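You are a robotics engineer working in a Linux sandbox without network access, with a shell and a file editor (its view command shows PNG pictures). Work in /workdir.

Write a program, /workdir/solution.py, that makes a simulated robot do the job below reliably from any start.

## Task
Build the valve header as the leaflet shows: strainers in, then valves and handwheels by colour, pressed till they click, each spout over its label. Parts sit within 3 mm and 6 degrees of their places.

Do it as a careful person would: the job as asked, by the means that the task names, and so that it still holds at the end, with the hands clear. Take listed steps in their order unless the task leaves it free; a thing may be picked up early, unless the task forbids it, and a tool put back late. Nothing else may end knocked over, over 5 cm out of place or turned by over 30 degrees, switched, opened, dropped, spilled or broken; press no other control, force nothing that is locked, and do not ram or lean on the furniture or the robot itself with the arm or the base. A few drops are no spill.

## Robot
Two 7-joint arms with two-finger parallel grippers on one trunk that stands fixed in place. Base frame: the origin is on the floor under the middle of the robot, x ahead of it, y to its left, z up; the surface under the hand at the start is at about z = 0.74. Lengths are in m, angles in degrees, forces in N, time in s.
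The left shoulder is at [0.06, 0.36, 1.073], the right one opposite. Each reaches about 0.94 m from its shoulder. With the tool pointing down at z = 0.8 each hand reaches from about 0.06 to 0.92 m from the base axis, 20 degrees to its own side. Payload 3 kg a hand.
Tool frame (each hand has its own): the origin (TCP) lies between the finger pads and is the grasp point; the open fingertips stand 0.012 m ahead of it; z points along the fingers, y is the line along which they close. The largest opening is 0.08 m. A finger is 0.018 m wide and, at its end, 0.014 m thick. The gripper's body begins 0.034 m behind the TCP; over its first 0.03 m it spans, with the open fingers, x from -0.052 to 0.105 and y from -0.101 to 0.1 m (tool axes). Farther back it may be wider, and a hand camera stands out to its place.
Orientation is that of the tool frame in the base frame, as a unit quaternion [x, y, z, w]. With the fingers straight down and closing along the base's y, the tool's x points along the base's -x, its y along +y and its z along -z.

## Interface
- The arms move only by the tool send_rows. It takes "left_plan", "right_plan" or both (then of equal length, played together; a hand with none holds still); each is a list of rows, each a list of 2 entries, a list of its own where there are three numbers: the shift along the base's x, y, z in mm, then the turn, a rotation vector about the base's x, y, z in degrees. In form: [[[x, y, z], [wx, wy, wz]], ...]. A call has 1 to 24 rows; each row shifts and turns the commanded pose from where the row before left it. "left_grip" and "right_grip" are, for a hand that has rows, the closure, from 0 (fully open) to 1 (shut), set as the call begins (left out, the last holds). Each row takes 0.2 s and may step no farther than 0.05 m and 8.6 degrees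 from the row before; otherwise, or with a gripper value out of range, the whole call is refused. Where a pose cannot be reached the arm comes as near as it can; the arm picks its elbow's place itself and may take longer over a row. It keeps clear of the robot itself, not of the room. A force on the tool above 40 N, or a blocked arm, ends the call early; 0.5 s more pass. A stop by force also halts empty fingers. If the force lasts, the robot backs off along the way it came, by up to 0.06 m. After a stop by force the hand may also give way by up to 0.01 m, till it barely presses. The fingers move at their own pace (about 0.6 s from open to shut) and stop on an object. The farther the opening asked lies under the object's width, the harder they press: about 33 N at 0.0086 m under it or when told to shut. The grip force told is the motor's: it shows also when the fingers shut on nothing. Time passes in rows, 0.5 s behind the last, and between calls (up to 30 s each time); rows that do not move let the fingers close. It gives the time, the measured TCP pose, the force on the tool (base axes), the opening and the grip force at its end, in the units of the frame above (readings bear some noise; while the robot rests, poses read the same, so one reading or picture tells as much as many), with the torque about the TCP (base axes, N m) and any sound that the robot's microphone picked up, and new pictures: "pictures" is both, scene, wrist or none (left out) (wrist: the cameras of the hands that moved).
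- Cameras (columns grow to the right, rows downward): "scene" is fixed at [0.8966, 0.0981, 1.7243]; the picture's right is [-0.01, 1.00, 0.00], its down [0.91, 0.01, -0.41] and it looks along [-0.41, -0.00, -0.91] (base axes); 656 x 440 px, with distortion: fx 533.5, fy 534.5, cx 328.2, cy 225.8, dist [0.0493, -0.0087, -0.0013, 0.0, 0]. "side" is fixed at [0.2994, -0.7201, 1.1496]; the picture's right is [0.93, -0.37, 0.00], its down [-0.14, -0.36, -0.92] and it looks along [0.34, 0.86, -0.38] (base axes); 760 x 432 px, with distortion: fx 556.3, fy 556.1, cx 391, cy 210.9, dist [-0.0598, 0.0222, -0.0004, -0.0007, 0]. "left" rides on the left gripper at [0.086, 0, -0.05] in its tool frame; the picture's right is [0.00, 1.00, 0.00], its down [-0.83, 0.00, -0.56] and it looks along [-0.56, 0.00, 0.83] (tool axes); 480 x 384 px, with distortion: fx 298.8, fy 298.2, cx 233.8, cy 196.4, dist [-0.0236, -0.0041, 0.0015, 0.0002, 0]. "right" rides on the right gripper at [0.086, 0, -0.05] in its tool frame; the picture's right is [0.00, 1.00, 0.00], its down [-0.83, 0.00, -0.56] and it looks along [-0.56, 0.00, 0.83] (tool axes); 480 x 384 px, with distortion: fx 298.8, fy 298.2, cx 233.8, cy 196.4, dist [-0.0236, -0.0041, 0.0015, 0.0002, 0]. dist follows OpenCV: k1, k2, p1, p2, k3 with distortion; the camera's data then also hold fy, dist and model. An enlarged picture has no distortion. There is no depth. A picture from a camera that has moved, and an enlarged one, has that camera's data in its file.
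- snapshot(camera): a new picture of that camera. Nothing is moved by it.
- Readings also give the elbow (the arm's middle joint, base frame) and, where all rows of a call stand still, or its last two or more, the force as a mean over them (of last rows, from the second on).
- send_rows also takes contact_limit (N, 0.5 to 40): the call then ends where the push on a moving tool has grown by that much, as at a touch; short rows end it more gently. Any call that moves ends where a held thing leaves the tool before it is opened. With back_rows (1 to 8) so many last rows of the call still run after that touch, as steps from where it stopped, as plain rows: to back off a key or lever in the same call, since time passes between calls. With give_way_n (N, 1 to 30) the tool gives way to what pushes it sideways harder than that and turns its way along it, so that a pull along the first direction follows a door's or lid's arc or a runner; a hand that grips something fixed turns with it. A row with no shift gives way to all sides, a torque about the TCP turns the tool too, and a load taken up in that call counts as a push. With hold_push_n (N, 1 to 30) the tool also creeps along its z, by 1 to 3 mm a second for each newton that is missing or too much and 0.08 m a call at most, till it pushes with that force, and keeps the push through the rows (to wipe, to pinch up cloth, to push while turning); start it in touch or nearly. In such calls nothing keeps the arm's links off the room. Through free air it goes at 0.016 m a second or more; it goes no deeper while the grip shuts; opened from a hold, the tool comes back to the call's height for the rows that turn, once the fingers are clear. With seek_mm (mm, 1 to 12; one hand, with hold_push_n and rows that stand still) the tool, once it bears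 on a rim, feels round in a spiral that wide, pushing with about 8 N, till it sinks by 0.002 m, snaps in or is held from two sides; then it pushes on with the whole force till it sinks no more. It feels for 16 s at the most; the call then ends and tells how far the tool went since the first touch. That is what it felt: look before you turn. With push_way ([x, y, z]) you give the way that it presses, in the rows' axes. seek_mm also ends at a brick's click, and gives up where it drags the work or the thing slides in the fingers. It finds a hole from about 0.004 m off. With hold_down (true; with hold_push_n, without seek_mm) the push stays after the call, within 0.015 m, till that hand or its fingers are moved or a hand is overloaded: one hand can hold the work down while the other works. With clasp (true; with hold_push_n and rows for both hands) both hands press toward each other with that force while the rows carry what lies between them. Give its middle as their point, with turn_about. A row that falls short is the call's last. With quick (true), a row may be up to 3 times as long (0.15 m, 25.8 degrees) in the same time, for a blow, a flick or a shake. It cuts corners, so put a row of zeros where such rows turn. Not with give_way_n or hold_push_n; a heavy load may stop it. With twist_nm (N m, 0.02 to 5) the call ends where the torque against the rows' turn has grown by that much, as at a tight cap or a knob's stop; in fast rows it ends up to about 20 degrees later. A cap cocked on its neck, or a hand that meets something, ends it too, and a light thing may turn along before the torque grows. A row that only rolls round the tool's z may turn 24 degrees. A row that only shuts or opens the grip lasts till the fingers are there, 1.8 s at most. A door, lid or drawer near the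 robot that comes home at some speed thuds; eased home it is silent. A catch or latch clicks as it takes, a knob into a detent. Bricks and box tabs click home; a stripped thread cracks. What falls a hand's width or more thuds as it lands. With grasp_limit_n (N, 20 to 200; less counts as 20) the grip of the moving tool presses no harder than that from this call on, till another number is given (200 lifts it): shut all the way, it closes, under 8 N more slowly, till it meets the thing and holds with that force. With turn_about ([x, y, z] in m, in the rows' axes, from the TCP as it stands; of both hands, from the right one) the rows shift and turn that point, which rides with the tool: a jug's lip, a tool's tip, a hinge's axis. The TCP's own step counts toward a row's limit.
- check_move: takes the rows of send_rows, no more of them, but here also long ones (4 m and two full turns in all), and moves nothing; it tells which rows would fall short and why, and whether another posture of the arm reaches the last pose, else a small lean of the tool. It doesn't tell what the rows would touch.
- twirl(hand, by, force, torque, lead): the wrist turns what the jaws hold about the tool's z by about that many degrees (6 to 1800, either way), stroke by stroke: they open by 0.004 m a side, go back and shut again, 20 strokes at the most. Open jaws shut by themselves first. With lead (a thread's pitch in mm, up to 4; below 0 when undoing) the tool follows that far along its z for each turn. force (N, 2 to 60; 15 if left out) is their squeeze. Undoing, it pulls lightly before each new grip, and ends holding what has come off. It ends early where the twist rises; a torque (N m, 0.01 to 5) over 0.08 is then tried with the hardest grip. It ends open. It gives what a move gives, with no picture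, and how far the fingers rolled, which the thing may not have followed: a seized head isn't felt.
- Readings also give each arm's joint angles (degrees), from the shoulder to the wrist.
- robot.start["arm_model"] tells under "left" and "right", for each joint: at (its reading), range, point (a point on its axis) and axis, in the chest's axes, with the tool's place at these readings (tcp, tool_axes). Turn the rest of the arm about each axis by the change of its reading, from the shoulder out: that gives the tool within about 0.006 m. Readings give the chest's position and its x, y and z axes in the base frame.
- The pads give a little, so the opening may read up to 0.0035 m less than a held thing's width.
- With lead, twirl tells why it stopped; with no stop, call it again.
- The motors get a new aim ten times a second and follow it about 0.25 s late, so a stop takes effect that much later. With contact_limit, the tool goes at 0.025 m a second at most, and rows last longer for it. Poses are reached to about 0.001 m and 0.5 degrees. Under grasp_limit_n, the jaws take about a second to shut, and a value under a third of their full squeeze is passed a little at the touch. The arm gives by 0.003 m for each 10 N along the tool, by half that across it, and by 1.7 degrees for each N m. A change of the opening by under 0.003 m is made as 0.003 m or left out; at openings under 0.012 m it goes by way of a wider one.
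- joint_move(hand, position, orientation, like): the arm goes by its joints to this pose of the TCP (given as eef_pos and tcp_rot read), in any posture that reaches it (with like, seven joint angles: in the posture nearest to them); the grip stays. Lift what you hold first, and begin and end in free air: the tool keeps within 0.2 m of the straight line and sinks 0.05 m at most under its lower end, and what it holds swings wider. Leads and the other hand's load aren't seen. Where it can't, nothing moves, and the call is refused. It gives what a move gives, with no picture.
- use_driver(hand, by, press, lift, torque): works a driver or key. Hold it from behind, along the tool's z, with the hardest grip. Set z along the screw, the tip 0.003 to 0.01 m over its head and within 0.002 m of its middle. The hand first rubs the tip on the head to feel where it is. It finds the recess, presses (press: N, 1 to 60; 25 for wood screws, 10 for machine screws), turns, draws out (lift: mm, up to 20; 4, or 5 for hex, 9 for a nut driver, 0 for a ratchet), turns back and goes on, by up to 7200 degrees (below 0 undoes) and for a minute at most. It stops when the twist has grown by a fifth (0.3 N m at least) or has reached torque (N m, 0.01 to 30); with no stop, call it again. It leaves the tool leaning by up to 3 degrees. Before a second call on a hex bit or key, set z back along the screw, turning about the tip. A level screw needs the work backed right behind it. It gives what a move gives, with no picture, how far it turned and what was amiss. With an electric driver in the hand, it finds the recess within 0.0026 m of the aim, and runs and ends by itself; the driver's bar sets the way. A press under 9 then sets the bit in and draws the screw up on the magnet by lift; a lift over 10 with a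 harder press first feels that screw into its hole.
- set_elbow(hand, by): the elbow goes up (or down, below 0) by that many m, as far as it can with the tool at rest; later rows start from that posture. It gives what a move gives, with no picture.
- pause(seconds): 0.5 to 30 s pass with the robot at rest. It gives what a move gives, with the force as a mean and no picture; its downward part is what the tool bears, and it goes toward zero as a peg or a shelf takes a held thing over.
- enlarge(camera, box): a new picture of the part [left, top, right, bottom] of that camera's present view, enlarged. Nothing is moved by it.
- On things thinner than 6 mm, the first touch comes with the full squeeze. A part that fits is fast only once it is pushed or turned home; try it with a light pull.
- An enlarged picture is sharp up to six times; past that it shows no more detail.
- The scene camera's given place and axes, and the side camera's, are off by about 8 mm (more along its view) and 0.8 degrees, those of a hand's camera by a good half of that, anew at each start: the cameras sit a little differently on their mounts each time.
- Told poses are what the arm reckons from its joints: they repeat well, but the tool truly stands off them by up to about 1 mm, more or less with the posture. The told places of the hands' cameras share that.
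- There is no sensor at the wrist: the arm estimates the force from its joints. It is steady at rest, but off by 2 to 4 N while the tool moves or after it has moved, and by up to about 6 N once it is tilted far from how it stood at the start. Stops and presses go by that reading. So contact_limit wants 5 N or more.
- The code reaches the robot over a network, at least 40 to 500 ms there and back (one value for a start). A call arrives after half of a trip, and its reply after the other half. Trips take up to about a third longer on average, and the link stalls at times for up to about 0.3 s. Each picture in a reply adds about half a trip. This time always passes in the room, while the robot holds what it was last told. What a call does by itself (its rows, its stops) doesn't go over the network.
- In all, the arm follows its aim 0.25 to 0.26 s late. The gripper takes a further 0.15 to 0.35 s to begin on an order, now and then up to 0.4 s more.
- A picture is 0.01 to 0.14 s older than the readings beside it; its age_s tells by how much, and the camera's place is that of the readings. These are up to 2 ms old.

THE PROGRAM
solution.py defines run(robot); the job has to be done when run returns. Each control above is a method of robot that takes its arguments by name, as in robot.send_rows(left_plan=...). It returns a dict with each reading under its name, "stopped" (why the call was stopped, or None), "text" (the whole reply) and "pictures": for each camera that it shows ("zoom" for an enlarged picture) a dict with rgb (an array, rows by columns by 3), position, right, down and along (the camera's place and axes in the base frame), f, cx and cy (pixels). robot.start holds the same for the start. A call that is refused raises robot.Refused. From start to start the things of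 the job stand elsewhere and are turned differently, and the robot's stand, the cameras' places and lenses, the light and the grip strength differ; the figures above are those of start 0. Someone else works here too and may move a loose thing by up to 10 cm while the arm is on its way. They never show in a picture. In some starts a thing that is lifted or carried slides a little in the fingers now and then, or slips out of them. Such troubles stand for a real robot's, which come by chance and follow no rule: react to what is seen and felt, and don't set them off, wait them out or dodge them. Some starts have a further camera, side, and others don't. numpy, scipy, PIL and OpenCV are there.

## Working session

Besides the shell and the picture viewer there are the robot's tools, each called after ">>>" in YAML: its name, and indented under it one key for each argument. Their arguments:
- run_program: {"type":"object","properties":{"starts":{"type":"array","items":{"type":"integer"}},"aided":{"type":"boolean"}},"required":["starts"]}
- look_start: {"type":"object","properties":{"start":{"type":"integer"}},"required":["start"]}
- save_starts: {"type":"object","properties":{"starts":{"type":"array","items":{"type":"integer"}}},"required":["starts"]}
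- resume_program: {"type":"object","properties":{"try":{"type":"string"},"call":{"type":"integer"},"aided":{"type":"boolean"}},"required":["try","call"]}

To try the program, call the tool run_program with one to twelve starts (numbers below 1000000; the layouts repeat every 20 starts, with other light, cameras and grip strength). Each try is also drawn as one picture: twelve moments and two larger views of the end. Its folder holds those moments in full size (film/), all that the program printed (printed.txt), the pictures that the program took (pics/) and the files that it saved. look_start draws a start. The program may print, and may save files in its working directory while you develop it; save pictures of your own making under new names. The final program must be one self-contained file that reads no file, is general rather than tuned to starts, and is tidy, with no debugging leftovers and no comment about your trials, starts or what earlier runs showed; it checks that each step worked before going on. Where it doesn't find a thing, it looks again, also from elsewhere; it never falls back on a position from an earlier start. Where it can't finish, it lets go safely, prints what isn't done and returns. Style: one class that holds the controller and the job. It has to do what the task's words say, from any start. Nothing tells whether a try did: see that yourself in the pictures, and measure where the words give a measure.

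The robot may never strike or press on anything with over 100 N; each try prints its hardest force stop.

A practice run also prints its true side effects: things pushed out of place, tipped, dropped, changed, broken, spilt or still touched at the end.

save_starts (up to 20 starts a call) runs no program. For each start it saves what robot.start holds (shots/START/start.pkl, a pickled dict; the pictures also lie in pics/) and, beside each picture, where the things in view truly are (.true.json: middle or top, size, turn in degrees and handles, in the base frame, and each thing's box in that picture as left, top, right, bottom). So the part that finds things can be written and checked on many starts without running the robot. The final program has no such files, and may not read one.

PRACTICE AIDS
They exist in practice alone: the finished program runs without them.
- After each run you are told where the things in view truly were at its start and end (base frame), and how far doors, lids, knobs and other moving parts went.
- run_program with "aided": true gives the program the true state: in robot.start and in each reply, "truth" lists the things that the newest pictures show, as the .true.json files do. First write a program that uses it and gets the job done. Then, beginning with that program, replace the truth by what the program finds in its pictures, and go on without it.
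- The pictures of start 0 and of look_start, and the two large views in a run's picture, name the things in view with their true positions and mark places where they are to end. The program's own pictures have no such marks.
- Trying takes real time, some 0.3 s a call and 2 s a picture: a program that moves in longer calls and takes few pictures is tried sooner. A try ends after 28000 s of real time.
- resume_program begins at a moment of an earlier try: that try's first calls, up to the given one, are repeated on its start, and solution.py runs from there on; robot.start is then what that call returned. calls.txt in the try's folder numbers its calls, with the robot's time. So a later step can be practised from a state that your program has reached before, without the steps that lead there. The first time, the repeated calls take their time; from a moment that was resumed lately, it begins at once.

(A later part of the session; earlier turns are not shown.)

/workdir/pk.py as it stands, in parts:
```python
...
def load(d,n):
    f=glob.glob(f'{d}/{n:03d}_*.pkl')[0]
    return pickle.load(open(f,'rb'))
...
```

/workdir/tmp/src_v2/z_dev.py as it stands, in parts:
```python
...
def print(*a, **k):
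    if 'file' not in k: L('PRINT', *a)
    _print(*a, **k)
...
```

View /workdir/start0/pics/000_scene.png

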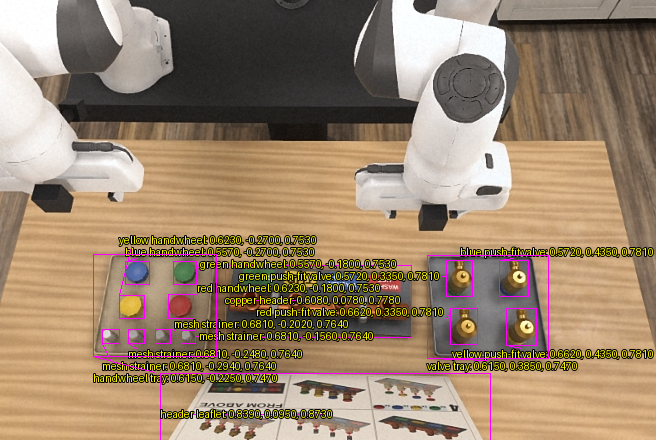

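View /workdir/start0/pics/000_side.png

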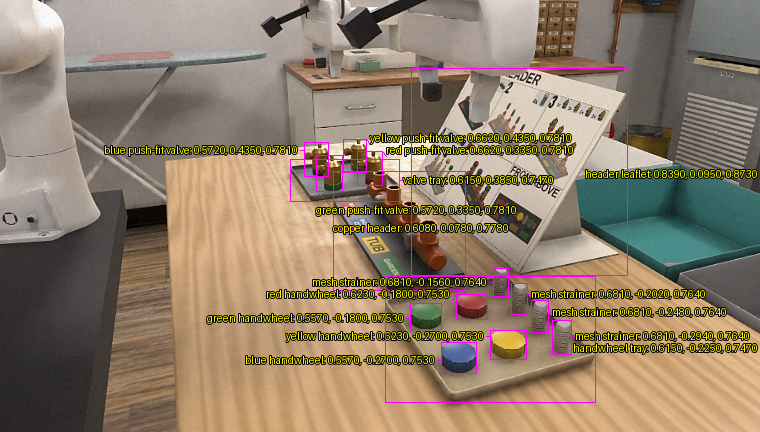

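>>> run_program:
  starts: [30,38,39,32,21,22,23,24]

```text
start 30: the program ran to its end; ended at 691 s after 482 calls; force stops 0; side effects: none; picture: runs/017_start30/film.png
truly, at the start (base frame, m): copper header middle [0.672, 0.03, 0.778], turned -95.0 degrees; mesh strainer middle [0.731, -0.206, 0.764], turned -90.0 degrees; mesh strainer middle [0.731, -0.252, 0.764], turned -90.0 degrees; mesh strainer middle [0.731, -0.298, 0.764], turned -90.0 degrees; mesh strainer middle [0.731, -0.344, 0.764], turned -90.0 degrees; red push-fit valve middle [0.712, 0.285, 0.781], turned -90.0 degrees; red handwheel middle [0.673, -0.23, 0.753], turned -90.0 degrees; blue push-fit valve middle [0.622, 0.385, 0.781], turned -90.0 degrees; blue handwheel middle [0.607, -0.32, 0.753], turned -90.0 degrees; yellow push-fit valve middle [0.712, 0.385, 0.781], turned -90.0 degrees; yellow handwheel middle [0.673, -0.32, 0.753], turned -90.0 degrees; green push-fit valve middle [0.622, 0.285, 0.781], turned -90.0 degrees; green handwheel middle [0.607, -0.23, 0.753], turned -90.0 degrees; handwheel tray middle [0.665, -0.275, 0.747], turned -90.0 degrees; valve tray middle [0.665, 0.335, 0.747], turned -90.0 degrees
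truly, at the end (base frame, m): copper header middle [0.672, 0.03, 0.778], turned -95.0 degrees; mesh strainer middle [0.682, -0.091, 0.809], turned -107.0 degrees; mesh strainer middle [0.688, -0.012, 0.809], turned -97.0 degrees; mesh strainer middle [0.695, 0.068, 0.809], turned -99.0 degrees; mesh strainer middle [0.702, 0.148, 0.809], turned -95.0 degrees; red push-fit valve middle [0.694, 0.148, 0.825], turned -95.0 degrees; red handwheel middle [0.701, 0.147, 0.858], turned -95.0 degrees; blue push-fit valve middle [0.687, 0.069, 0.825], turned -95.0 degrees; blue handwheel middle [0.695, 0.068, 0.858], turned -95.0 degrees; yellow push-fit valve middle [0.68, -0.011, 0.825], turned -95.0 degrees; yellow handwheel middle [0.688, -0.012, 0.858], turned -95.0 degrees; green push-fit valve middle [0.673, -0.091, 0.825], turned -95.0 degrees; green handwheel middle [0.681, -0.092, 0.858], turned -95.0 degrees; valve tray middle [0.665, 0.335, 0.747], turned -90.0 degrees; handwheel tray middle [0.665, -0.275, 0.747], turned -90.0 degrees
The header is built.
calls 482 time 691 cpu 22

start 38: the program ran to its end; ended at 716 s after 451 calls; force stops 0; side effects: none; picture: runs/017_start38/film.png
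truly, at the start (base frame, m): copper header middle [0.668, -0.02, 0.778], turned -81.0 degrees; mesh strainer middle [0.73, -0.253, 0.764], turned -92.0 degrees; mesh strainer middle [0.729, -0.299, 0.764], turned -92.0 degrees; mesh strainer middle [0.727, -0.345, 0.764], turned -92.0 degrees; mesh strainer middle [0.726, -0.391, 0.764], turned -92.0 degrees; red push-fit valve middle [0.712, 0.235, 0.781], turned -90.0 degrees; red handwheel middle [0.672, -0.275, 0.753], turned -92.0 degrees; blue push-fit valve middle [0.622, 0.335, 0.781], turned -90.0 degrees; blue handwheel middle [0.603, -0.363, 0.753], turned -92.0 degrees; yellow push-fit valve middle [0.712, 0.335, 0.781], turned -90.0 degrees; yellow handwheel middle [0.669, -0.365, 0.753], turned -92.0 degrees; green push-fit valve middle [0.622, 0.235, 0.781], turned -90.0 degrees; green handwheel middle [0.606, -0.273, 0.753], turned -92.0 degrees; handwheel tray middle [0.662, -0.32, 0.747], turned -92.0 degrees; valve tray middle [0.665, 0.285, 0.747], turned -90.0 degrees; header leaflet middle [0.886, -0.015, 0.873], turned -91.0 degrees
truly, at the end (base frame, m): copper header middle [0.668, -0.02, 0.778], turned -81.0 degrees; mesh strainer middle [0.707, -0.135, 0.809], turned -93.0 degrees; mesh strainer middle [0.694, -0.056, 0.809], turned -83.0 degrees; mesh strainer middle [0.681, 0.023, 0.809], turned -83.0 degrees; mesh strainer middle [0.668, 0.101, 0.809], turned -83.0 degrees; red push-fit valve middle [0.66, 0.1, 0.825], turned -81.0 degrees; red handwheel middle [0.668, 0.101, 0.858], turned -81.0 degrees; blue push-fit valve middle [0.673, 0.021, 0.825], turned -81.0 degrees; blue handwheel middle [0.681, 0.022, 0.858], turned -80.0 degrees; yellow push-fit valve middle [0.686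, -0.058, 0.825], turned -81.0 degrees; yellow handwheel middle [0.694, -0.057, 0.858], turned -81.0 degrees; green push-fit valve middle [0.699, -0.137, 0.825], turned -81.0 degrees; green handwheel middle [0.707, -0.135, 0.858], turned -81.0 degrees; handwheel tray middle [0.662, -0.32, 0.747], turned -92.0 degrees; valve tray middle [0.666, 0.286, 0.747], turned -90.0 degrees
The header is built.
calls 451 time 716 cpu 19

start 39: the program ran to its end; ended at 755 s after 511 calls; force stops 0; side effects: none; picture: runs/017_start39/film.png
truly, at the start (base frame, m): copper header middle [0.675, 0.035, 0.778], turned -83.0 degrees; mesh strainer middle [0.732, -0.216, 0.764], turned -98.0 degrees; mesh strainer middle [0.725, -0.262, 0.764], turned -98.0 degrees; mesh strainer middle [0.719, -0.307, 0.764], turned -98.0 degrees; mesh strainer middle [0.712, -0.353, 0.764], turned -98.0 degrees; red push-fit valve middle [0.712, 0.285, 0.781], turned -90.0 degrees; red handwheel middle [0.671, -0.231, 0.753], turned -98.0 degrees; blue push-fit valve middle [0.622, 0.385, 0.781], turned -90.0 degrees; blue handwheel middle [0.593, -0.311, 0.753], turned -98.0 degrees; yellow push-fit valve middle [0.712, 0.385, 0.781], turned -90.0 degrees; yellow handwheel middle [0.658, -0.32, 0.753], turned -98.0 degrees; green push-fit valve middle [0.622, 0.285, 0.781], turned -90.0 degrees; green handwheel middle [0.606, -0.222, 0.753], turned -98.0 degrees; valve tray middle [0.665, 0.335, 0.747], turned -90.0 degrees; handwheel tray middle [0.657, -0.275, 0.747], turned -98.0 degrees; header leaflet middle [0.886, 0.023, 0.873], turned -92.0 degrees
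truly, at the end (base frame, m): copper header middle [0.675, 0.035, 0.778], turned -83.0 degrees; mesh strainer middle [0.71, -0.082, 0.809], turned -93.0 degrees; mesh strainer middle [0.7, -0.003, 0.809], turned -96.0 degrees; mesh strainer middle [0.69, 0.077, 0.809], turned -92.0 degrees; mesh strainer middle [0.681, 0.156, 0.809], turned -93.0 degrees; red push-fit valve middle [0.673, 0.155, 0.825], turned -83.0 degrees; red handwheel middle [0.681, 0.156, 0.858], turned -83.0 degrees; blue push-fit valve middle [0.683, 0.076, 0.825], turned -83.0 degrees; blue handwheel middle [0.691, 0.077, 0.858], turned -128.0 degrees; yellow push-fit valve middle [0.692, -0.004, 0.825], turned -83.0 degrees; yellow handwheel middle [0.7, -0.003, 0.858], turned -83.0 degrees; green push-fit valve middle [0.701, -0.083, 0.825], turned -83.0 degrees; green handwheel middle [0.709, -0.082, 0.858], turned -83.0 degrees; valve tray middle [0.665, 0.335, 0.747], turned -90.0 degrees; handwheel tray middle [0.657, -0.275, 0.747], turned -98.0 degrees
wheel 3: the right hand did not get where it was sent: stopped in row 4 (right hand): the force on the tool changed by as much as was asked; the commanded pose now lies on the row's line, as far along as the tool got
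wheel 3: the right hand did not get where it was sent: stopped in row 5 (right hand): the force on the tool changed by as much as was asked; the commanded pose now lies on the row's line, as far along as the tool got
wheel 3: the right hand did not get where it was sent: stopped in row 4 (right hand): the force on the tool changed by as much as was asked; the commanded pose now lies on the row's line, as far along as the tool got
The header is built.
calls 511 time 755 cpu 22

start 32: the program ran to its end; ended at 650 s after 457 calls; force stops 0; side effects: none; picture: runs/017_start32/film.png
truly, at the start (base frame, m): copper header middle [0.608, 0.076, 0.778], turned -94.0 degrees; mesh strainer middle [0.681, -0.156, 0.764], turned -90.0 degrees; mesh strainer middle [0.681, -0.202, 0.764], turned -90.0 degrees; mesh strainer middle [0.681, -0.248, 0.764], turned -90.0 degrees; mesh strainer middle [0.681, -0.294, 0.764], turned -90.0 degrees; red push-fit valve middle [0.662, 0.335, 0.781], turned -90.0 degrees; red handwheel middle [0.623, -0.18, 0.753], turned -90.0 degrees; blue push-fit valve middle [0.572, 0.435, 0.781], turned -90.0 degrees; blue handwheel middle [0.557, -0.27, 0.753], turned -90.0 degrees; yellow push-fit valve middle [0.662, 0.435, 0.781], turned -90.0 degrees; yellow handwheel middle [0.623, -0.27, 0.753], turned -90.0 degrees; green push-fit valve middle [0.572, 0.335, 0.781], turned -90.0 degrees; green handwheel middle [0.557, -0.18, 0.753], turned -90.0 degrees; valve tray middle [0.615, 0.385, 0.747], turned -90.0 degrees; header leaflet middle [0.838, 0.094, 0.873], turned -88.0 degrees; handwheel tray middle [0.615, -0.225, 0.747], turned -90.0 degrees
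truly, at the end (base frame, m): copper header middle [0.608, 0.076, 0.778], turned -94.0 degrees; mesh strainer middle [0.62, -0.045, 0.809], turned -104.0 degrees; mesh strainer middle [0.626, 0.035, 0.809], turned -96.0 degrees; mesh strainer middle [0.631, 0.115, 0.809], turned -94.0 degrees; mesh strainer middle [0.636, 0.194, 0.809], turned -91.0 degrees; red push-fit valve middle [0.628, 0.195, 0.825], turned -94.0 degrees; red handwheel middle [0.636, 0.194, 0.858], turned -94.0 degrees; blue push-fit valve middle [0.623, 0.115, 0.825], turned -94.0 degrees; blue handwheel middle [0.631, 0.114, 0.858], turned -94.0 degrees; yellow push-fit valve middle [0.618, 0.035, 0.825], turned -94.0 degrees; yellow handwheel middle [0.626, 0.035, 0.858], turned -94.0 degrees; green push-fit valve middle [0.612, -0.045, 0.825], turned -94.0 degrees; green handwheel middle [0.62, -0.045, 0.858], turned -94.0 degrees; valve tray middle [0.615, 0.385, 0.747], turned -90.0 degrees; handwheel tray middle [0.615, -0.225, 0.747], turned -90.0 degrees
The header is built.
calls 457 time 650 cpu 20

start 21: the program ran to its end; ended at 674 s after 456 calls; force stops 0; side effects: none; picture: runs/017_start21/film.png
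truly, at the start (base frame, m): copper header middle [0.617, 0.092, 0.778], turned -93.0 degrees; mesh strainer middle [0.681, -0.156, 0.764], turned -90.0 degrees; mesh strainer middle [0.681, -0.202, 0.764], turned -90.0 degrees; mesh strainer middle [0.681, -0.248, 0.764], turned -90.0 degrees; mesh strainer middle [0.681, -0.294, 0.764], turned -90.0 degrees; red push-fit valve middle [0.662, 0.335, 0.781], turned -90.0 degrees; red handwheel middle [0.623, -0.18, 0.753], turned -90.0 degrees; blue push-fit valve middle [0.572, 0.435, 0.781], turned -90.0 degrees; blue handwheel middle [0.557, -0.27, 0.753], turned -90.0 degrees; yellow push-fit valve middle [0.662, 0.435, 0.781], turned -90.0 degrees; yellow handwheel middle [0.623, -0.27, 0.753], turned -90.0 degrees; green push-fit valve middle [0.572, 0.335, 0.781], turned -90.0 degrees; green handwheel middle [0.557, -0.18, 0.753], turned -90.0 degrees; handwheel tray middle [0.615, -0.225, 0.747], turned -90.0 degrees; valve tray middle [0.615, 0.385, 0.747], turned -90.0 degrees; header leaflet middle [0.83, 0.048, 0.873], turned -92.0 degrees
truly, at the end (base frame, m): copper header middle [0.617, 0.092, 0.778], turned -93.0 degrees; mesh strainer middle [0.631, -0.029, 0.809], turned -94.0 degrees; mesh strainer middle [0.635, 0.051, 0.809], turned -93.0 degrees; mesh strainer middle [0.64, 0.131, 0.809], turned -94.0 degrees; mesh strainer middle [0.645, 0.211, 0.809], turned -94.0 degrees; red push-fit valve middle [0.636, 0.211, 0.825], turned -93.0 degrees; red handwheel middle [0.644, 0.21, 0.858], turned -93.0 degrees; blue push-fit valve middle [0.631, 0.131, 0.825], turned -94.0 degrees; blue handwheel middle [0.639, 0.13, 0.858], turned -94.0 degrees; yellow push-fit valve middle [0.627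, 0.051, 0.825], turned -94.0 degrees; yellow handwheel middle [0.635, 0.051, 0.858], turned -94.0 degrees; green push-fit valve middle [0.622, -0.029, 0.825], turned -93.0 degrees; green handwheel middle [0.63, -0.029, 0.858], turned -94.0 degrees; valve tray middle [0.615, 0.385, 0.747], turned -90.0 degrees; handwheel tray middle [0.615, -0.225, 0.747], turned -90.0 degrees
The header is built.
calls 456 time 674 cpu 19

start 22: the program ran to its end; ended at 794 s after 473 calls; force stops 0; side effects: none; picture: runs/017_start22/film.png
truly, at the start (base frame, m): copper header middle [0.617, 0.133, 0.778], turned -85.0 degrees; mesh strainer middle [0.681, -0.106, 0.764], turned -90.0 degrees; mesh strainer middle [0.681, -0.152, 0.764], turned -90.0 degrees; mesh strainer middle [0.681, -0.198, 0.764], turned -90.0 degrees; mesh strainer middle [0.681, -0.244, 0.764], turned -90.0 degrees; red push-fit valve middle [0.662, 0.385, 0.781], turned -90.0 degrees; red handwheel middle [0.623, -0.13, 0.753], turned -90.0 degrees; blue push-fit valve middle [0.572, 0.485, 0.781], turned -90.0 degrees; blue handwheel middle [0.557, -0.22, 0.753], turned -90.0 degrees; yellow push-fit valve middle [0.662, 0.485, 0.781], turned -90.0 degrees; yellow handwheel middle [0.623, -0.22, 0.753], turned -90.0 degrees; green push-fit valve middle [0.572, 0.385, 0.781], turned -90.0 degrees; green handwheel middle [0.557, -0.13, 0.753], turned -90.0 degrees; valve tray middle [0.615, 0.435, 0.747], turned -90.0 degrees; handwheel tray middle [0.615, -0.175, 0.747], turned -90.0 degrees; header leaflet middle [0.836, 0.12, 0.873], turned -92.0 degrees
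truly, at the end (base frame, m): copper header middle [0.618, 0.133, 0.778], turned -85.0 degrees; mesh strainer middle [0.648, 0.016, 0.809], turned -90.0 degrees; mesh strainer middle [0.641, 0.095, 0.809], turned -86.0 degrees; mesh strainer middle [0.634, 0.174, 0.809], turned -84.0 degrees; mesh strainer middle [0.627, 0.254, 0.809], turned -86.0 degrees; red push-fit valve middle [0.619, 0.253, 0.825], turned -85.0 degrees; red handwheel middle [0.627, 0.254, 0.858], turned -89.0 degrees; blue push-fit valve middle [0.626, 0.174, 0.825], turned -85.0 degrees; blue handwheel middle [0.634, 0.174, 0.858], turned -85.0 degrees; yellow push-fit valve middle [0.633, 0.094, 0.825], turned -85.0 degrees; yellow handwheel middle [0.641, 0.095, 0.858], turned -86.0 degrees; green push-fit valve middle [0.64, 0.014, 0.825], turned -85.0 degrees; green handwheel middle [0.648, 0.015, 0.858], turned -85.0 degrees; valve tray middle [0.615, 0.435, 0.747], turned -90.0 degrees; handwheel tray middle [0.615, -0.175, 0.747], turned -90.0 degrees
The header is built.
calls 473 time 794 cpu 21

start 23: the program ran to its end; ended at 687 s after 470 calls; force stops 0; side effects: none; picture: runs/017_start23/film.png
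truly, at the start (base frame, m): copper header middle [0.612, 0.08, 0.778], turned -75.0 degrees; mesh strainer middle [0.681, -0.156, 0.764], turned -90.0 degrees; mesh strainer middle [0.681, -0.202, 0.764], turned -90.0 degrees; mesh strainer middle [0.681, -0.248, 0.764], turned -90.0 degrees; mesh strainer middle [0.681, -0.294, 0.764], turned -90.0 degrees; red push-fit valve middle [0.662, 0.335, 0.781], turned -90.0 degrees; red handwheel middle [0.623, -0.18, 0.753], turned -90.0 degrees; blue push-fit valve middle [0.572, 0.435, 0.781], turned -90.0 degrees; blue handwheel middle [0.557, -0.27, 0.753], turned -90.0 degrees; yellow push-fit valve middle [0.662, 0.435, 0.781], turned -90.0 degrees; yellow handwheel middle [0.623, -0.27, 0.753], turned -90.0 degrees; green push-fit valve middle [0.572, 0.335, 0.781], turned -90.0 degrees; green handwheel middle [0.557, -0.18, 0.753], turned -90.0 degrees; valve tray middle [0.615, 0.385, 0.747], turned -90.0 degrees; handwheel tray middle [0.615, -0.225, 0.747], turned -90.0 degrees; header leaflet middle [0.83, 0.089, 0.873], turned -91.0 degrees
truly, at the end (base frame, m): copper header middle [0.612, 0.08, 0.778], turned -75.0 degrees; mesh strainer middle [0.662, -0.031, 0.809], turned -75.0 degrees; mesh strainer middle [0.642, 0.046, 0.809], turned -75.0 degrees; mesh strainer middle [0.622, 0.123, 0.809], turned -75.0 degrees; mesh strainer middle [0.601, 0.201, 0.809], turned -99.0 degrees; red push-fit valve middle [0.593, 0.199, 0.825], turned -75.0 degrees; red handwheel middle [0.601, 0.201, 0.858], turned -85.0 degrees; blue push-fit valve middle [0.614, 0.121, 0.825], turned -75.0 degrees; blue handwheel middle [0.621, 0.124, 0.858], turned -85.0 degrees; yellow push-fit valve middle [0.634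, 0.044, 0.825], turned -75.0 degrees; yellow handwheel middle [0.642, 0.046, 0.858], turned -75.0 degrees; green push-fit valve middle [0.655, -0.033, 0.825], turned -75.0 degrees; green handwheel middle [0.663, -0.031, 0.858], turned -75.0 degrees; valve tray middle [0.616, 0.384, 0.747], turned -90.0 degrees; handwheel tray middle [0.615, -0.225, 0.747], turned -90.0 degrees
The header is built.
calls 470 time 687 cpu 22

start 24: the program ran to its end; ended at 933 s after 548 calls; force stops 0; side effects: none; picture: runs/017_start24/film.png
truly, at the start (base frame, m): copper header middle [0.709, -0.011, 0.778], turned -94.0 degrees; mesh strainer middle [0.781, -0.256, 0.764], turned -90.0 degrees; mesh strainer middle [0.781, -0.302, 0.764], turned -90.0 degrees; mesh strainer middle [0.781, -0.348, 0.764], turned -90.0 degrees; mesh strainer middle [0.781, -0.394, 0.764], turned -90.0 degrees; red push-fit valve middle [0.762, 0.235, 0.781], turned -90.0 degrees; red handwheel middle [0.723, -0.28, 0.753], turned -90.0 degrees; blue push-fit valve middle [0.672, 0.335, 0.781], turned -90.0 degrees; blue handwheel middle [0.657, -0.37, 0.753], turned -90.0 degrees; yellow push-fit valve middle [0.762, 0.335, 0.781], turned -90.0 degrees; yellow handwheel middle [0.723, -0.37, 0.753], turned -90.0 degrees; green push-fit valve middle [0.672, 0.235, 0.781], turned -90.0 degrees; green handwheel middle [0.657, -0.28, 0.753], turned -90.0 degrees; handwheel tray middle [0.715, -0.325, 0.747], turned -90.0 degrees; valve tray middle [0.715, 0.285, 0.747], turned -90.0 degrees; header leaflet middle [0.93, -0.004, 0.873], turned -89.0 degrees
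truly, at the end (base frame, m): copper header middle [0.709, -0.011, 0.778], turned -94.0 degrees; mesh strainer middle [0.72, -0.132, 0.809], turned -92.0 degrees; mesh strainer middle [0.725, -0.052, 0.809], turned -95.0 degrees; mesh strainer middle [0.732, 0.028, 0.809], turned -95.0 degrees; mesh strainer middle [0.738, 0.107, 0.809], turned -93.0 degrees; red push-fit valve middle [0.729, 0.108, 0.825], turned -94.0 degrees; red handwheel middle [0.738, 0.107, 0.858], turned -94.0 degrees; blue push-fit valve middle [0.724, 0.028, 0.825], turned -94.0 degrees; blue handwheel middle [0.732, 0.028, 0.858], turned -95.0 degrees; yellow push-fit valve middle [0.718, -0.052, 0.825], turned -94.0 degrees; yellow handwheel middle [0.726, -0.052, 0.858], turned -94.0 degrees; green push-fit valve middle [0.712, -0.131, 0.825], turned -94.0 degrees; green handwheel middle [0.72, -0.132, 0.858], turned -94.0 degrees; handwheel tray middle [0.715, -0.325, 0.747], turned -90.0 degrees; valve tray middle [0.715, 0.285, 0.747], turned -90.0 degrees
The header is built.
calls 548 time 932 cpu 24
```

```bash
cd /workdir && awk '/install wheel 2/,/install wheel 3/' runs/017_start39/log.txt | cut -c1-190 | head -70
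```

```text
[414 p109] install wheel 2
[414 p109] pick right wheel blue 0.75 592.2 -310.6 745.7 r 0.0 0.0 -8.0 blue
[415 p109]       r 23 592.4 -310.7 855.0 r 0.1 0.0 39.2 F 2.0 -0.9 -0.1 w 49.3  
[416 p110]   AGAIN wheel blue 0.87 593.1 -310.6 745.3 r 0.0 0.0 -9.0 
[417 p110]       r 10 592.7 -310.4 780.3 r 0.1 0.1 81.1 F 0.5 0.7 -0.5 w 49.3  
[418 p111]   AGAIN wheel blue 0.78 593.4 -309.5 744.9 r 0.0 0.0 -9.0 
[419 p111]       r 5 593.2 -309.6 766.1 r 0.1 0.1 81.1 F 2.1 -0.5 0.8 w 49.3  stopped in row 4 (right hand): the force on the tool changed by as much as was asked; the 
[419 p111] PRINT wheel 3: the right hand did not get where it was sent: stopped in row 4 (right hand): the force on the tool changed by as much as was asked; the commanded pose now lies on t
[419 p111] back_off right
[420 p111]       r 15 593.3 -309.6 896.8 r 0.1 0.1 81.1 F 2.0 -1.6 0.7 w 49.3  
[420 p111] pick right wheel blue 0.78 593.4 -309.5 744.9 r 0.0 0.0 -9.0 blue
[421 p111]       r 14 593.7 -309.6 855.1 r 0.1 0.0 39.0 F 0.9 -1.5 -0.3 w 49.3  
[422 p112]   AGAIN wheel blue 0.85 593.2 -310.6 744.8 r 0.0 0.0 -9.0 
[423 p112]       r 6 592.9 -310.2 780.1 r -0.2 -0.1 41.9 F 2.4 -2.4 -0.9 w 49.3  
[424 p113]   AGAIN wheel blue 0.77 593.4 -310.2 744.9 r 0.0 0.0 -9.0 
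[425 p113]       r 5 593.6 -310.4 766.4 r -0.2 -0.1 41.9 F 0.8 -0.3 0.4 w 49.3  stopped in row 5 (right hand): the force on the tool changed by as much as was asked; the 
[425 p113] PRINT wheel 3: the right hand did not get where it was sent: stopped in row 5 (right hand): the force on the tool changed by as much as was asked; the commanded pose now lies on t
[425 p113] back_off right
[426 p113]       r 15 593.6 -310.7 897.0 r -0.2 -0.1 41.9 F 1.0 0.1 0.9 w 49.3  
[426 p113] pick right wheel blue 0.77 593.4 -310.2 744.9 r 0.0 0.0 -9.0 blue
[427 p113]       r 24 593.7 -310.2 855.5 r -0.2 -0.1 -58.3 F 1.4 -0.4 -0.8 w 49.3  
[428 p113]       r 1 593.9 -310.4 855.8 r -0.2 -0.1 -58.3 F 1.0 -0.3 -0.8 w 49.3  
[429 p114]   AGAIN wheel blue 0.87 591.9 -310.4 744.7 r 0.0 0.0 -9.0 
[430 p114]       r 6 591.7 -310.3 780.6 r 0.0 0.1 -66.1 F 1.5 0.1 0.0 w 49.3  
[431 p115]   AGAIN wheel blue 0.79 592.0 -310.8 744.7 r 0.0 0.0 -9.0 
[432 p115]       r 5 592.3 -311.1 766.3 r -0.1 0.2 -66.1 F 1.1 -1.8 0.3 w 49.3  stopped in row 4 (right hand): the force on the tool changed by as much as was asked; the 
[432 p115] PRINT wheel 3: the right hand did not get where it was sent: stopped in row 4 (right hand): the force on the tool changed by as much as was asked; the commanded pose now lies on t
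[432 p115] back_off right
[433 p115]       r 15 592.4 -310.5 896.9 r -0.1 0.0 -66.0 F 0.5 -0.1 0.1 w 49.3  
[433 p115] pick right wheel blue 0.79 592.0 -310.8 744.7 r 0.0 0.0 -9.0 blue
[434 p115]       r 10 591.4 -310.4 855.4 r 0.4 0.0 -44.9 F 0.5 -0.8 -2.6 w 49.3  
[435 p116]   AGAIN wheel blue 0.86 591.9 -310.3 745.0 r 0.0 0.0 -9.0 
[436 p116]       r 15 591.8 -310.6 781.1 r -0.0 0.0 21.2 F 1.6 -1.1 0.0 w 49.3  
[437 p117]   AGAIN wheel blue 0.75 593.2 -310.7 744.8 r 0.0 0.0 -8.0 
[438 p117]       r 5 593.2 -310.9 759.1 r -0.0 0.0 21.2 F 0.0 -0.1 -0.9 w 49.3  
[439 p117]       r 1 593.2 -311.0 759.1 r -0.0 0.0 21.2 F 0.3 -0.1 -1.0 w 38.2  
[440 p117]       r 21 593.2 -310.9 903.6 r -0.0 0.0 21.2 F 2.0 -0.6 -0.2 w 38.2  
[440 p117] mount right 2
[441 p117]       r 22 690.5 76.2 910.4 r 0.2 0.0 -9.3 F 0.4 -1.9 -0.2 w 38.2  
[443 p119]   HELD wheel 0.73 was 0.1 0.0 -14.3 r 0.0 -0.0 -29.2 now -0.1 -0.1 -14.2 r 0.1 0.1 -29.2
[443 p119]     fit_header 0.93
[443 p119]   header True 694.8 36.8 740.2 r 0.0 -0.0 6.7 
[443 p119]   MOUNTED valve 2 0.67 -0.1 -0.1 48.4 r 0.1 0.3 0.5 
[444 p119]       r 4 690.2 75.7 879.6 r 0.2 0.0 -8.8 F 0.1 -1.7 -0.8 w 38.2  
[446 p121]   HELD wheel 0.72 was -0.1 -0.1 -14.2 r 0.1 0.1 -29.2 now -0.1 -0.1 -14.0 r -0.0 -0.0 -29.2
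[446 p121]     fit_header 0.95
[446 p121]   header True 694.6 37.1 740.2 r 0.0 -0.0 6.7 
[446 p121]   MOUNTED valve 2 0.73 -0.1 -0.1 48.6 r 0.1 0.3 0.3 
[446 p121]   HOME 690.4 76.7 862.9 r 0.1 0.3 -8.8
[447 p121]       r 3 690.3 76.7 877.1 r 0.2 0.0 -8.8 F 1.5 -1.7 -1.2 w 38.2  
[448 p121]       r 3 690.6 76.7 873.4 r -0.2 0.3 -8.8 F 1.0 -0.5 -0.2 w 38.2  
[449 p121]       r 3 690.6 76.4 870.7 r -0.2 0.3 -8.8 F 1.3 -0.7 -0.2 w 38.2  
[450 p121]       r 3 690.6 76.7 867.4 r 0.1 0.7 -8.8 F 2.7 -0.4 -0.1 w 38.2  
[451 p121]       r 3 690.6 76.7 864.6 r 0.1 0.7 -8.8 F 1.0 -0.6 0.5 w 38.2  
[452 p121]       r 3 690.9 76.9 864.4 r 0.6 0.2 -8.9 F -1.9 -2.0 4.9 w 38.2  
[453 p121]       r 3 691.0 76.9 864.3 r 0.3 0.1 -8.8 F -1.0 -1.9 9.0 w 38.2  
[454 p121]       r 3 691.0 76.9 864.1 r 0.5 0.1 -8.9 F -0.6 -0.9 13.7 w 38.2  
[455 p121]       r 2 691.0 76.8 864.1 r 0.6 0.1 -8.9 F -1.0 -1.3 15.6 w 38.2  
[456 p121]       r 2 690.9 76.8 863.3 r 0.1 0.1 -8.5 F -1.5 -3.2 17.4 w 38.2 snap 
[457 p121]       r 2 690.9 76.8 863.2 r 0.1 -0.1 -8.5 F 0.9 -1.8 17.4 w 38.2  
[458 p121]       r 2 690.9 76.8 863.2 r 0.1 0.2 -8.9 F -1.4 -2.8 20.6 w 38.2  
[459 p121]       r 2 690.9 76.9 863.2 r 0.1 0.2 -8.9 F -3.1 -4.0 23.8 w 38.2  
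[460 p121]       r 11 690.9 76.9 863.2 r 0.0 0.1 -8.9 F -0.8 -1.2 0.7 w 38.2  
[461 p121]       r 1 690.9 76.9 863.2 r 0.0 0.1 -8.9 F 0.0 -1.2 0.6 w 49.1  
[462 p121]       r 7 691.0 76.6 908.0 r 0.0 0.1 -8.9 F 1.3 -0.4 0.5 w 49.1  
[463 p122]     fit_header 0.94
[463 p122]   header True 694.8 36.9 739.4 r 0.0 -0.0 6.7 
[464 p123]   MOUNTED wheel 2 0.85 0.3 -0.4 109.5 r 0.0 -0.2 -0.0 
[464 p123] install wheel 3
```

```bash
cd /workdir && awk '/install wheel 2/,/install wheel 3/' runs/017_start23/log.txt | cut -c1-190 | head -50
```

```text
[405 p112] install wheel 2
[405 p112] pick right wheel blue 0.83 556.6 -270.2 745.6 r 0.0 0.0 0.0 blue
[406 p112]       r 23 556.7 -270.3 854.8 r 0.0 0.0 0.0 F -0.9 -1.7 2.1 w 49.3  
[407 p113]   AGAIN wheel blue 0.82 556.9 -270.5 745.3 r 0.0 0.0 0.0 
[408 p113]       r 6 556.9 -270.4 780.8 r 0.0 0.0 0.0 F -0.2 -0.8 1.2 w 49.3  
[409 p114]   AGAIN wheel blue 0.76 556.8 -270.3 744.8 r 0.0 0.0 0.0 
[410 p114]       r 5 556.7 -270.5 758.6 r 0.0 0.0 0.0 F 0.2 -0.9 1.1 w 49.3  
[411 p114]       r 1 556.7 -270.5 758.7 r 0.0 0.0 0.0 F 0.1 -1.0 1.1 w 38.4  
[412 p114]       r 21 557.0 -270.9 903.7 r 0.0 0.0 0.0 F -0.2 -0.5 -1.0 w 38.4  
[412 p114] mount right 2
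[413 p114]       r 22 620.3 123.0 909.6 r -0.1 -0.3 14.8 F -0.8 -0.6 0.0 w 37.8  
[415 p116]   HELD wheel 0.64 was 0.1 0.0 -13.9 r 0.0 -0.0 0.0 now 0.4 -0.1 -14.2 r -0.1 -0.3 0.0
[415 p116]     fit_header 0.86
[415 p116]   header True 631.4 84.8 740.4 r -0.0 -0.0 15.0 
[415 p116]   MOUNTED valve 2 0.68 -0.1 -0.0 48.7 r -0.1 0.1 0.3 
[416 p116]       r 4 620.3 123.5 879.7 r -0.1 0.2 15.3 F -1.0 -0.5 -0.5 w 37.8  
[418 p118]   HELD wheel 0.59 was 0.4 -0.1 -14.2 r -0.1 -0.3 0.0 now 0.4 -0.1 -14.0 r -0.1 -0.4 -0.0
[418 p118]     fit_header 0.86
[418 p118]   header True 631.7 84.7 740.2 r 0.0 -0.0 15.0 
[418 p118]   MOUNTED valve 2 0.75 -0.1 0.0 48.8 r -0.0 0.2 -0.1 
[418 p118]   HOME 621.2 123.5 863.0 r -0.1 0.6 14.9
[419 p118]       r 3 621.3 123.7 876.6 r -0.1 0.8 14.8 F -0.4 -0.9 0.4 w 37.8  
[420 p118]       r 3 621.6 123.7 873.8 r -0.1 0.8 14.8 F 0.0 0.4 2.3 w 37.8  
[421 p118]       r 3 621.6 123.8 870.9 r -0.1 0.8 14.8 F -0.1 0.1 1.7 w 37.8  
[422 p118]       r 3 621.5 123.7 867.8 r -0.1 0.8 14.8 F -1.1 0.0 1.4 w 37.8  
[423 p118]       r 3 621.5 123.9 865.2 r -0.1 0.8 14.8 F -1.4 0.2 1.4 w 37.8  
[424 p118]       r 3 621.6 123.9 865.0 r -0.1 0.6 14.8 F -3.1 -1.0 6.7 w 37.8  
[425 p118]       r 3 621.5 123.9 864.8 r 0.1 0.5 14.8 F -2.1 0.6 10.1 w 37.8  
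[426 p118]       r 3 621.6 123.9 864.8 r 0.1 0.3 14.8 F -4.1 -1.5 15.7 w 37.8  
[427 p118]       r 2 621.4 123.9 864.7 r 0.2 0.1 14.8 F -0.2 0.3 17.8 w 37.8  
[428 p118]       r 2 621.1 123.4 863.9 r 0.2 0.1 14.8 F 0.0 1.1 17.7 w 37.8 snap 
[429 p118]       r 2 621.1 123.4 863.9 r -0.0 0.3 14.8 F -1.8 -1.3 20.6 w 37.8  
[430 p118]       r 2 621.1 123.4 863.9 r -0.0 0.3 14.8 F -2.2 0.4 22.3 w 37.8  
[431 p118]       r 2 621.2 123.4 863.5 r -0.0 0.3 14.9 F -2.9 -0.8 24.9 w 37.8  
[432 p118]       r 11 621.2 123.5 863.5 r -0.0 0.6 14.9 F -1.3 0.3 1.4 w 37.8  
[433 p118]       r 1 621.2 123.5 863.4 r -0.0 0.6 14.9 F -1.8 0.2 0.9 w 48.6  
[434 p118]       r 7 621.4 123.8 907.6 r -0.0 0.6 14.9 F -1.2 -0.2 -0.3 w 48.6  
[435 p119]     fit_header 0.86
[435 p119]   header True 631.5 84.9 740.2 r 0.0 -0.0 15.0 
[436 p120]   MOUNTED wheel 2 0.81 0.2 0.0 109.0 r 0.0 0.1 0.0 
[436 p120] install wheel 3
```

```bash
cd /workdir && grep -E "note|zoomfit|AGAIN|install" runs/017_start39/log.txt | cut -c1-120 | awk 'NR<=200' | grep -vE "AGAIN valve" | head -70
```

```text
[15 p5] install strainer 0
[18 p7]     zoomfit strainer None 0.84 717.8 -306.8 745.9 r 0.0 0.0 -0.0
[19 p8]     zoomfit strainer None 0.89 711.1 -352.0 745.8 r 0.0 0.0 -0.0
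[20 p9]     zoomfit strainer None 0.87 731.1 -216.3 746.2 r 0.0 0.0 0.0
[21 p10]     zoomfit strainer None 0.17 659.6 -241.4 744.0 r 0.0 0.0 0.0
[22 p11]     zoomfit strainer None 0.29 646.1 -317.4 738.8 r 0.0 0.0 -0.0
[22 p11]   note strainer None 0.61 724.8 -261.4 745.5 r 0.0 0.0 -0.0 
[22 p11]   note strainer None 0.84 717.8 -306.8 745.9 r 0.0 0.0 -0.0 
[22 p11]   note strainer None 0.89 711.1 -352.0 745.8 r 0.0 0.0 -0.0 
[22 p11]   note strainer None 0.87 731.1 -216.3 746.2 r 0.0 0.0 0.0 
[22 p11]   note wheel red 0.85 671.1 -231.1 745.0 r 0.0 0.0 -9.0 
[22 p11]   note wheel yellow 0.85 657.8 -320.1 744.9 r 0.0 0.0 -8.0 
[24 p12]   AGAIN strainer None 0.56 730.9 -216.3 745.7 r 0.0 0.0 0.0 
[26 p13]   AGAIN strainer None 0.69 731.8 -216.3 745.1 r 0.0 0.0 0.0 
[49 p19] install strainer 1
[52 p21]     zoomfit strainer None 0.88 711.2 -352.3 745.3 r 0.0 0.0 -0.0
[53 p22]     zoomfit strainer None 0.88 718.0 -307.1 745.3 r 0.0 0.0 -0.0
[54 p23]     zoomfit strainer None 0.88 724.7 -261.7 745.4 r 0.0 0.0 0.0
[55 p24]     zoomfit strainer None 0.20 661.9 -244.9 744.6 r 0.0 0.0 -0.0
[55 p24]   note strainer None 0.88 711.2 -352.3 745.3 r 0.0 0.0 -0.0 
[55 p24]   note strainer None 0.88 718.0 -307.1 745.3 r 0.0 0.0 -0.0 
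[55 p24]   note strainer None 0.88 724.7 -261.7 745.4 r 0.0 0.0 0.0 
[55 p24]   AGAIN strainer None 0.88 724.7 -261.7 745.4 r 0.0 0.0 0.0 
[57 p25]   AGAIN strainer None 0.69 724.9 -262.0 745.0 r 0.0 0.0 0.0 
[81 p31] install strainer 2
[83 p32]   AGAIN strainer None 0.59 717.4 -307.3 745.7 r 0.0 0.0 -0.0 
[85 p33]   AGAIN strainer None 0.72 718.1 -307.3 745.0 r 0.0 0.0 -0.0 
[108 p39] install strainer 3
[111 p40]   AGAIN strainer None 0.62 710.6 -352.5 746.2 r 0.0 0.0 -0.0 
[113 p41]   AGAIN strainer None 0.73 711.4 -353.2 744.9 r 0.0 0.0 -0.0 
[129 p45]     zoomfit strainer None 0.88 529.7 18.2 740.9 r 0.0 0.0 0.0
[129 p45]   note strainer None 0.88 529.7 18.2 740.9 r 0.0 0.0 0.0 
[129 p45]   AGAIN strainer None 0.88 529.7 18.2 740.9 r 0.0 0.0 0.0 
[131 p46]   AGAIN strainer None 0.69 530.8 18.6 739.7 r 0.0 0.0 -0.0 
[154 p52] install valve 0
[156 p53]   note valve green 0.68 630.1 284.7 744.6 r 0.0 0.0 -1.5 
[156 p53]   note valve red 0.68 720.3 284.4 744.4 r 0.0 0.0 -0.1 
[156 p53]   note valve blue 0.67 630.1 384.7 744.8 r 0.0 0.0 1.3 
[156 p53]   note valve yellow 0.63 720.9 384.8 743.5 r 0.0 0.0 0.2 
[214 p65] install valve 1
[260 p73] install valve 2
[303 p81] install valve 3
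[346 p89] install wheel 0
[349 p90]   note strainer None 0.61 595.7 -294.8 745.1 r 0.0 0.0 -0.0 
[350 p91]     zoomfit wheel None 0.27 678.6 -163.7 746.0 r 0.0 0.0 -20.0
[351 p92]     zoomfit wheel None 0.27 648.5 -125.1 745.0 r 0.0 0.0 -12.0
[352 p93]     zoomfit wheel None 0.30 647.4 -102.5 739.4 r 0.0 0.0 -18.0
[352 p93]   note wheel yellow 0.88 657.5 -320.5 745.3 r 0.0 0.0 -9.0 
[352 p93]   note wheel red 0.87 670.8 -231.6 745.4 r 0.0 0.0 -8.0 
[352 p93]   note wheel green 0.83 605.6 -221.8 745.8 r 0.0 0.0 -8.0 
[352 p93]   note wheel blue 0.75 592.2 -310.6 745.7 r 0.0 0.0 -8.0 
[354 p94]   AGAIN wheel green 0.83 605.5 -221.8 745.1 r 0.0 0.0 -9.0 
[356 p95]   AGAIN wheel green 0.76 606.1 -221.8 744.8 r 0.0 0.0 -9.0 
[382 p101] install wheel 1
[384 p102]   AGAIN wheel yellow 0.85 657.7 -320.6 745.2 r 0.0 0.0 -9.0 
[386 p103]   AGAIN wheel yellow 0.79 658.0 -320.7 744.7 r 0.0 0.0 -9.0 
[414 p109] install wheel 2
[416 p110]   AGAIN wheel blue 0.87 593.1 -310.6 745.3 r 0.0 0.0 -9.0 
[418 p111]   AGAIN wheel blue 0.78 593.4 -309.5 744.9 r 0.0 0.0 -9.0 
[422 p112]   AGAIN wheel blue 0.85 593.2 -310.6 744.8 r 0.0 0.0 -9.0 
[424 p113]   AGAIN wheel blue 0.77 593.4 -310.2 744.9 r 0.0 0.0 -9.0 
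[429 p114]   AGAIN wheel blue 0.87 591.9 -310.4 744.7 r 0.0 0.0 -9.0 
[431 p115]   AGAIN wheel blue 0.79 592.0 -310.8 744.7 r 0.0 0.0 -9.0 
[435 p116]   AGAIN wheel blue 0.86 591.9 -310.3 745.0 r 0.0 0.0 -9.0 
[437 p117]   AGAIN wheel blue 0.75 593.2 -310.7 744.8 r 0.0 0.0 -8.0 
[464 p123] install wheel 3
[466 p124]   AGAIN wheel red 0.89 671.4 -231.4 745.0 r 0.0 0.0 -9.0 
[468 p125]   AGAIN wheel red 0.82 671.3 -231.4 744.7 r 0.0 0.0 -9.0 
[482 p128]   AGAIN wheel red 0.79 530.5 18.3 739.8 r 0.0 0.0 0.0 
[484 p129]   AGAIN wheel red 0.78 530.5 18.8 739.7 r 0.0 0.0 0.0 
```

```bash
cd /workdir && for r in 013_start10 013_start18 013_start19 015_start12; do echo "== $r"; grep -B5 -A1 -m1 "slipped" runs/$r/log.txt | cut -c1-200; done; grep -l slipped runs/*/log.txt; python3 - <<'E'
import pickle,numpy as np
for s in (0,3,5,7,9,12):
    D=pickle.load(open(f'runs/015_start{s}/data.pkl','rb')); H=np.linalg.inv(D['header'])
    print(s,[(t['name'].split()[-1][:6],(H@np.r_[np.array(t['centre'])*1000,1])[:3].round().astype(int).tolist(),t['tilt']) for t in D['truth'] if t['tilt']>5 and 'leaflet' not in t['name']])
E
```

```text
== 013_start10
[202 p58]       l 3 720.3 385.1 834.8 r 0.0 0.0 -0.1 F 0.4 0.2 1.8 w 56.1  
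[203 p59]   AGAIN valve yellow 0.77 719.7 384.8 745.1 r 0.0 0.0 0.2 ERR -0.1 -0.2 0.1 yaw 0 tilt 0 yellow
[204 p59]       l 7 719.0 385.1 789.7 r -0.0 0.0 0.3 F 0.5 0.1 2.4 w 56.1  
[205 p59]       l 1 719.1 385.1 789.8 r -0.1 0.0 0.3 F 0.4 0.3 2.3 w 36.1  
[206 p59]       l 20 720.0 384.2 909.3 r -0.0 -0.2 0.5 F -0.5 0.2 0.3 w 0.0 thud stopped in row 15 (left hand): the held thing left the tool; the commanded pose is now the
[206 p59] PRINT valve 2: the valve slipped out of the left hand
[206 p59] back_off left
== 013_start18
[145 p48]       l 7 629.7 234.5 789.5 r -0.1 -0.1 -0.0 F -0.8 0.8 0.5 w 56.0  
[146 p48]       l 1 629.9 234.7 789.5 r -0.1 -0.1 -0.0 F -0.6 0.7 0.7 w 36.0  
[147 p48]       l 16 629.6 234.7 895.8 r -0.1 -0.1 -0.0 F -0.6 1.7 -1.2 w 36.0  
[147 p48] put_down left
[148 p48]       l 21 559.6 75.6 895.4 r -0.1 -0.2 0.1 F 0.0 1.3 -0.3 w 3.2 thud stopped in row 10 (left hand): the held thing left the tool; the commanded pose is now the
[148 p48] PRINT valve 1: the valve slipped out of the left hand
[148 p48] back_off left
== 013_start19
[192 p78]       l 3 629.9 284.7 835.3 r -0.0 -0.1 0.1 F -0.9 -0.8 -0.3 w 55.7  
[193 p79]   AGAIN valve green 0.74 629.7 284.5 745.1 r 0.0 0.0 -0.1 ERR -0.1 -0.5 0.1 yaw 0 tilt 0 green 
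[194 p79]       l 7 629.7 284.1 789.9 r -0.0 0.0 0.1 F 0.1 -0.9 0.4 w 55.7  
[195 p79]       l 1 629.7 284.1 790.1 r -0.1 0.0 0.1 F -0.7 -0.3 1.0 w 35.8  
[196 p79]       l 16 628.5 284.2 838.0 r -0.0 0.0 0.1 F 0.4 -0.1 0.5 w 0.0  stopped in row 8 (left hand): the held thing left the tool; the commanded pose is now the 
[196 p79] PRINT valve 1: the valve slipped out of the left hand
[196 p79] back_off left
== 015_start12
[120 p47]       l 3 669.0 434.5 836.0 r 0.0 -0.1 -0.1 F 0.5 1.5 1.5 w 55.9  
[121 p48]   AGAIN valve yellow 0.76 669.7 435.1 745.1 r 0.0 0.0 0.2 ERR -0.1 0.1 0.1 yaw 0 tilt 0 yellow
[122 p48]       l 7 670.0 435.5 790.5 r 0.0 -0.1 -0.1 F 0.7 1.6 1.8 w 55.9  
[123 p48]       l 1 670.0 435.4 790.3 r -0.0 -0.1 0.3 F 0.6 0.5 2.1 w 36.0  
[124 p48]       l 14 669.4 435.2 875.8 r -0.0 -0.2 0.3 F -0.3 1.6 -0.2 w 0.0  stopped in row 11 (left hand): the held thing left the tool; the commanded pose is now the
[124 p48] PRINT the valve slipped out of the left hand
[124 p48] pick left valve blue 0.64 579.3 435.3 744.6 r 0.0 0.0 0.2 blue
runs/013_start10/log.txt
runs/013_start18/log.txt
runs/013_start19/log.txt
runs/015_start12/log.txt
0 [('strain', [82, -145, 9], 90), ('valve', [-102, 109, 19], 109), ('valve', [-16, 359, 20], 90)]
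3 [('strain', [-33, -182, 9], 90), ('strain', [-45, -144, 20], 90)]
5 [('strain', [40, -235, 14], 90), ('strain', [76, -3, 9], 90), ('valve', [-43, 229, 25], 109), ('handwh', [11, -272, 22], 34), ('handwh', [-47, -207, 21], 24)]
7 [('strain', [45, -214, 19], 69), ('valve', [17, 228, 47], 12), ('handwh', [-3, -209, 21], 24), ('handwh', [-195, -140, 19], 86)]
9 [('strain', [40, -209, 8], 90), ('strain', [55, -65, 9], 90), ('valve', [-42, 160, 26], 89), ('handwh', [-95, -385, 24], 86), ('valve', [63, 105, 15], 90), ('handwh', [-48, -191, 8], 180)]
12 [('strain', [59, -237, 14], 90), ('strain', [63, -114, 9], 90), ('handwh', [-25, -314, 13], 180)]
```

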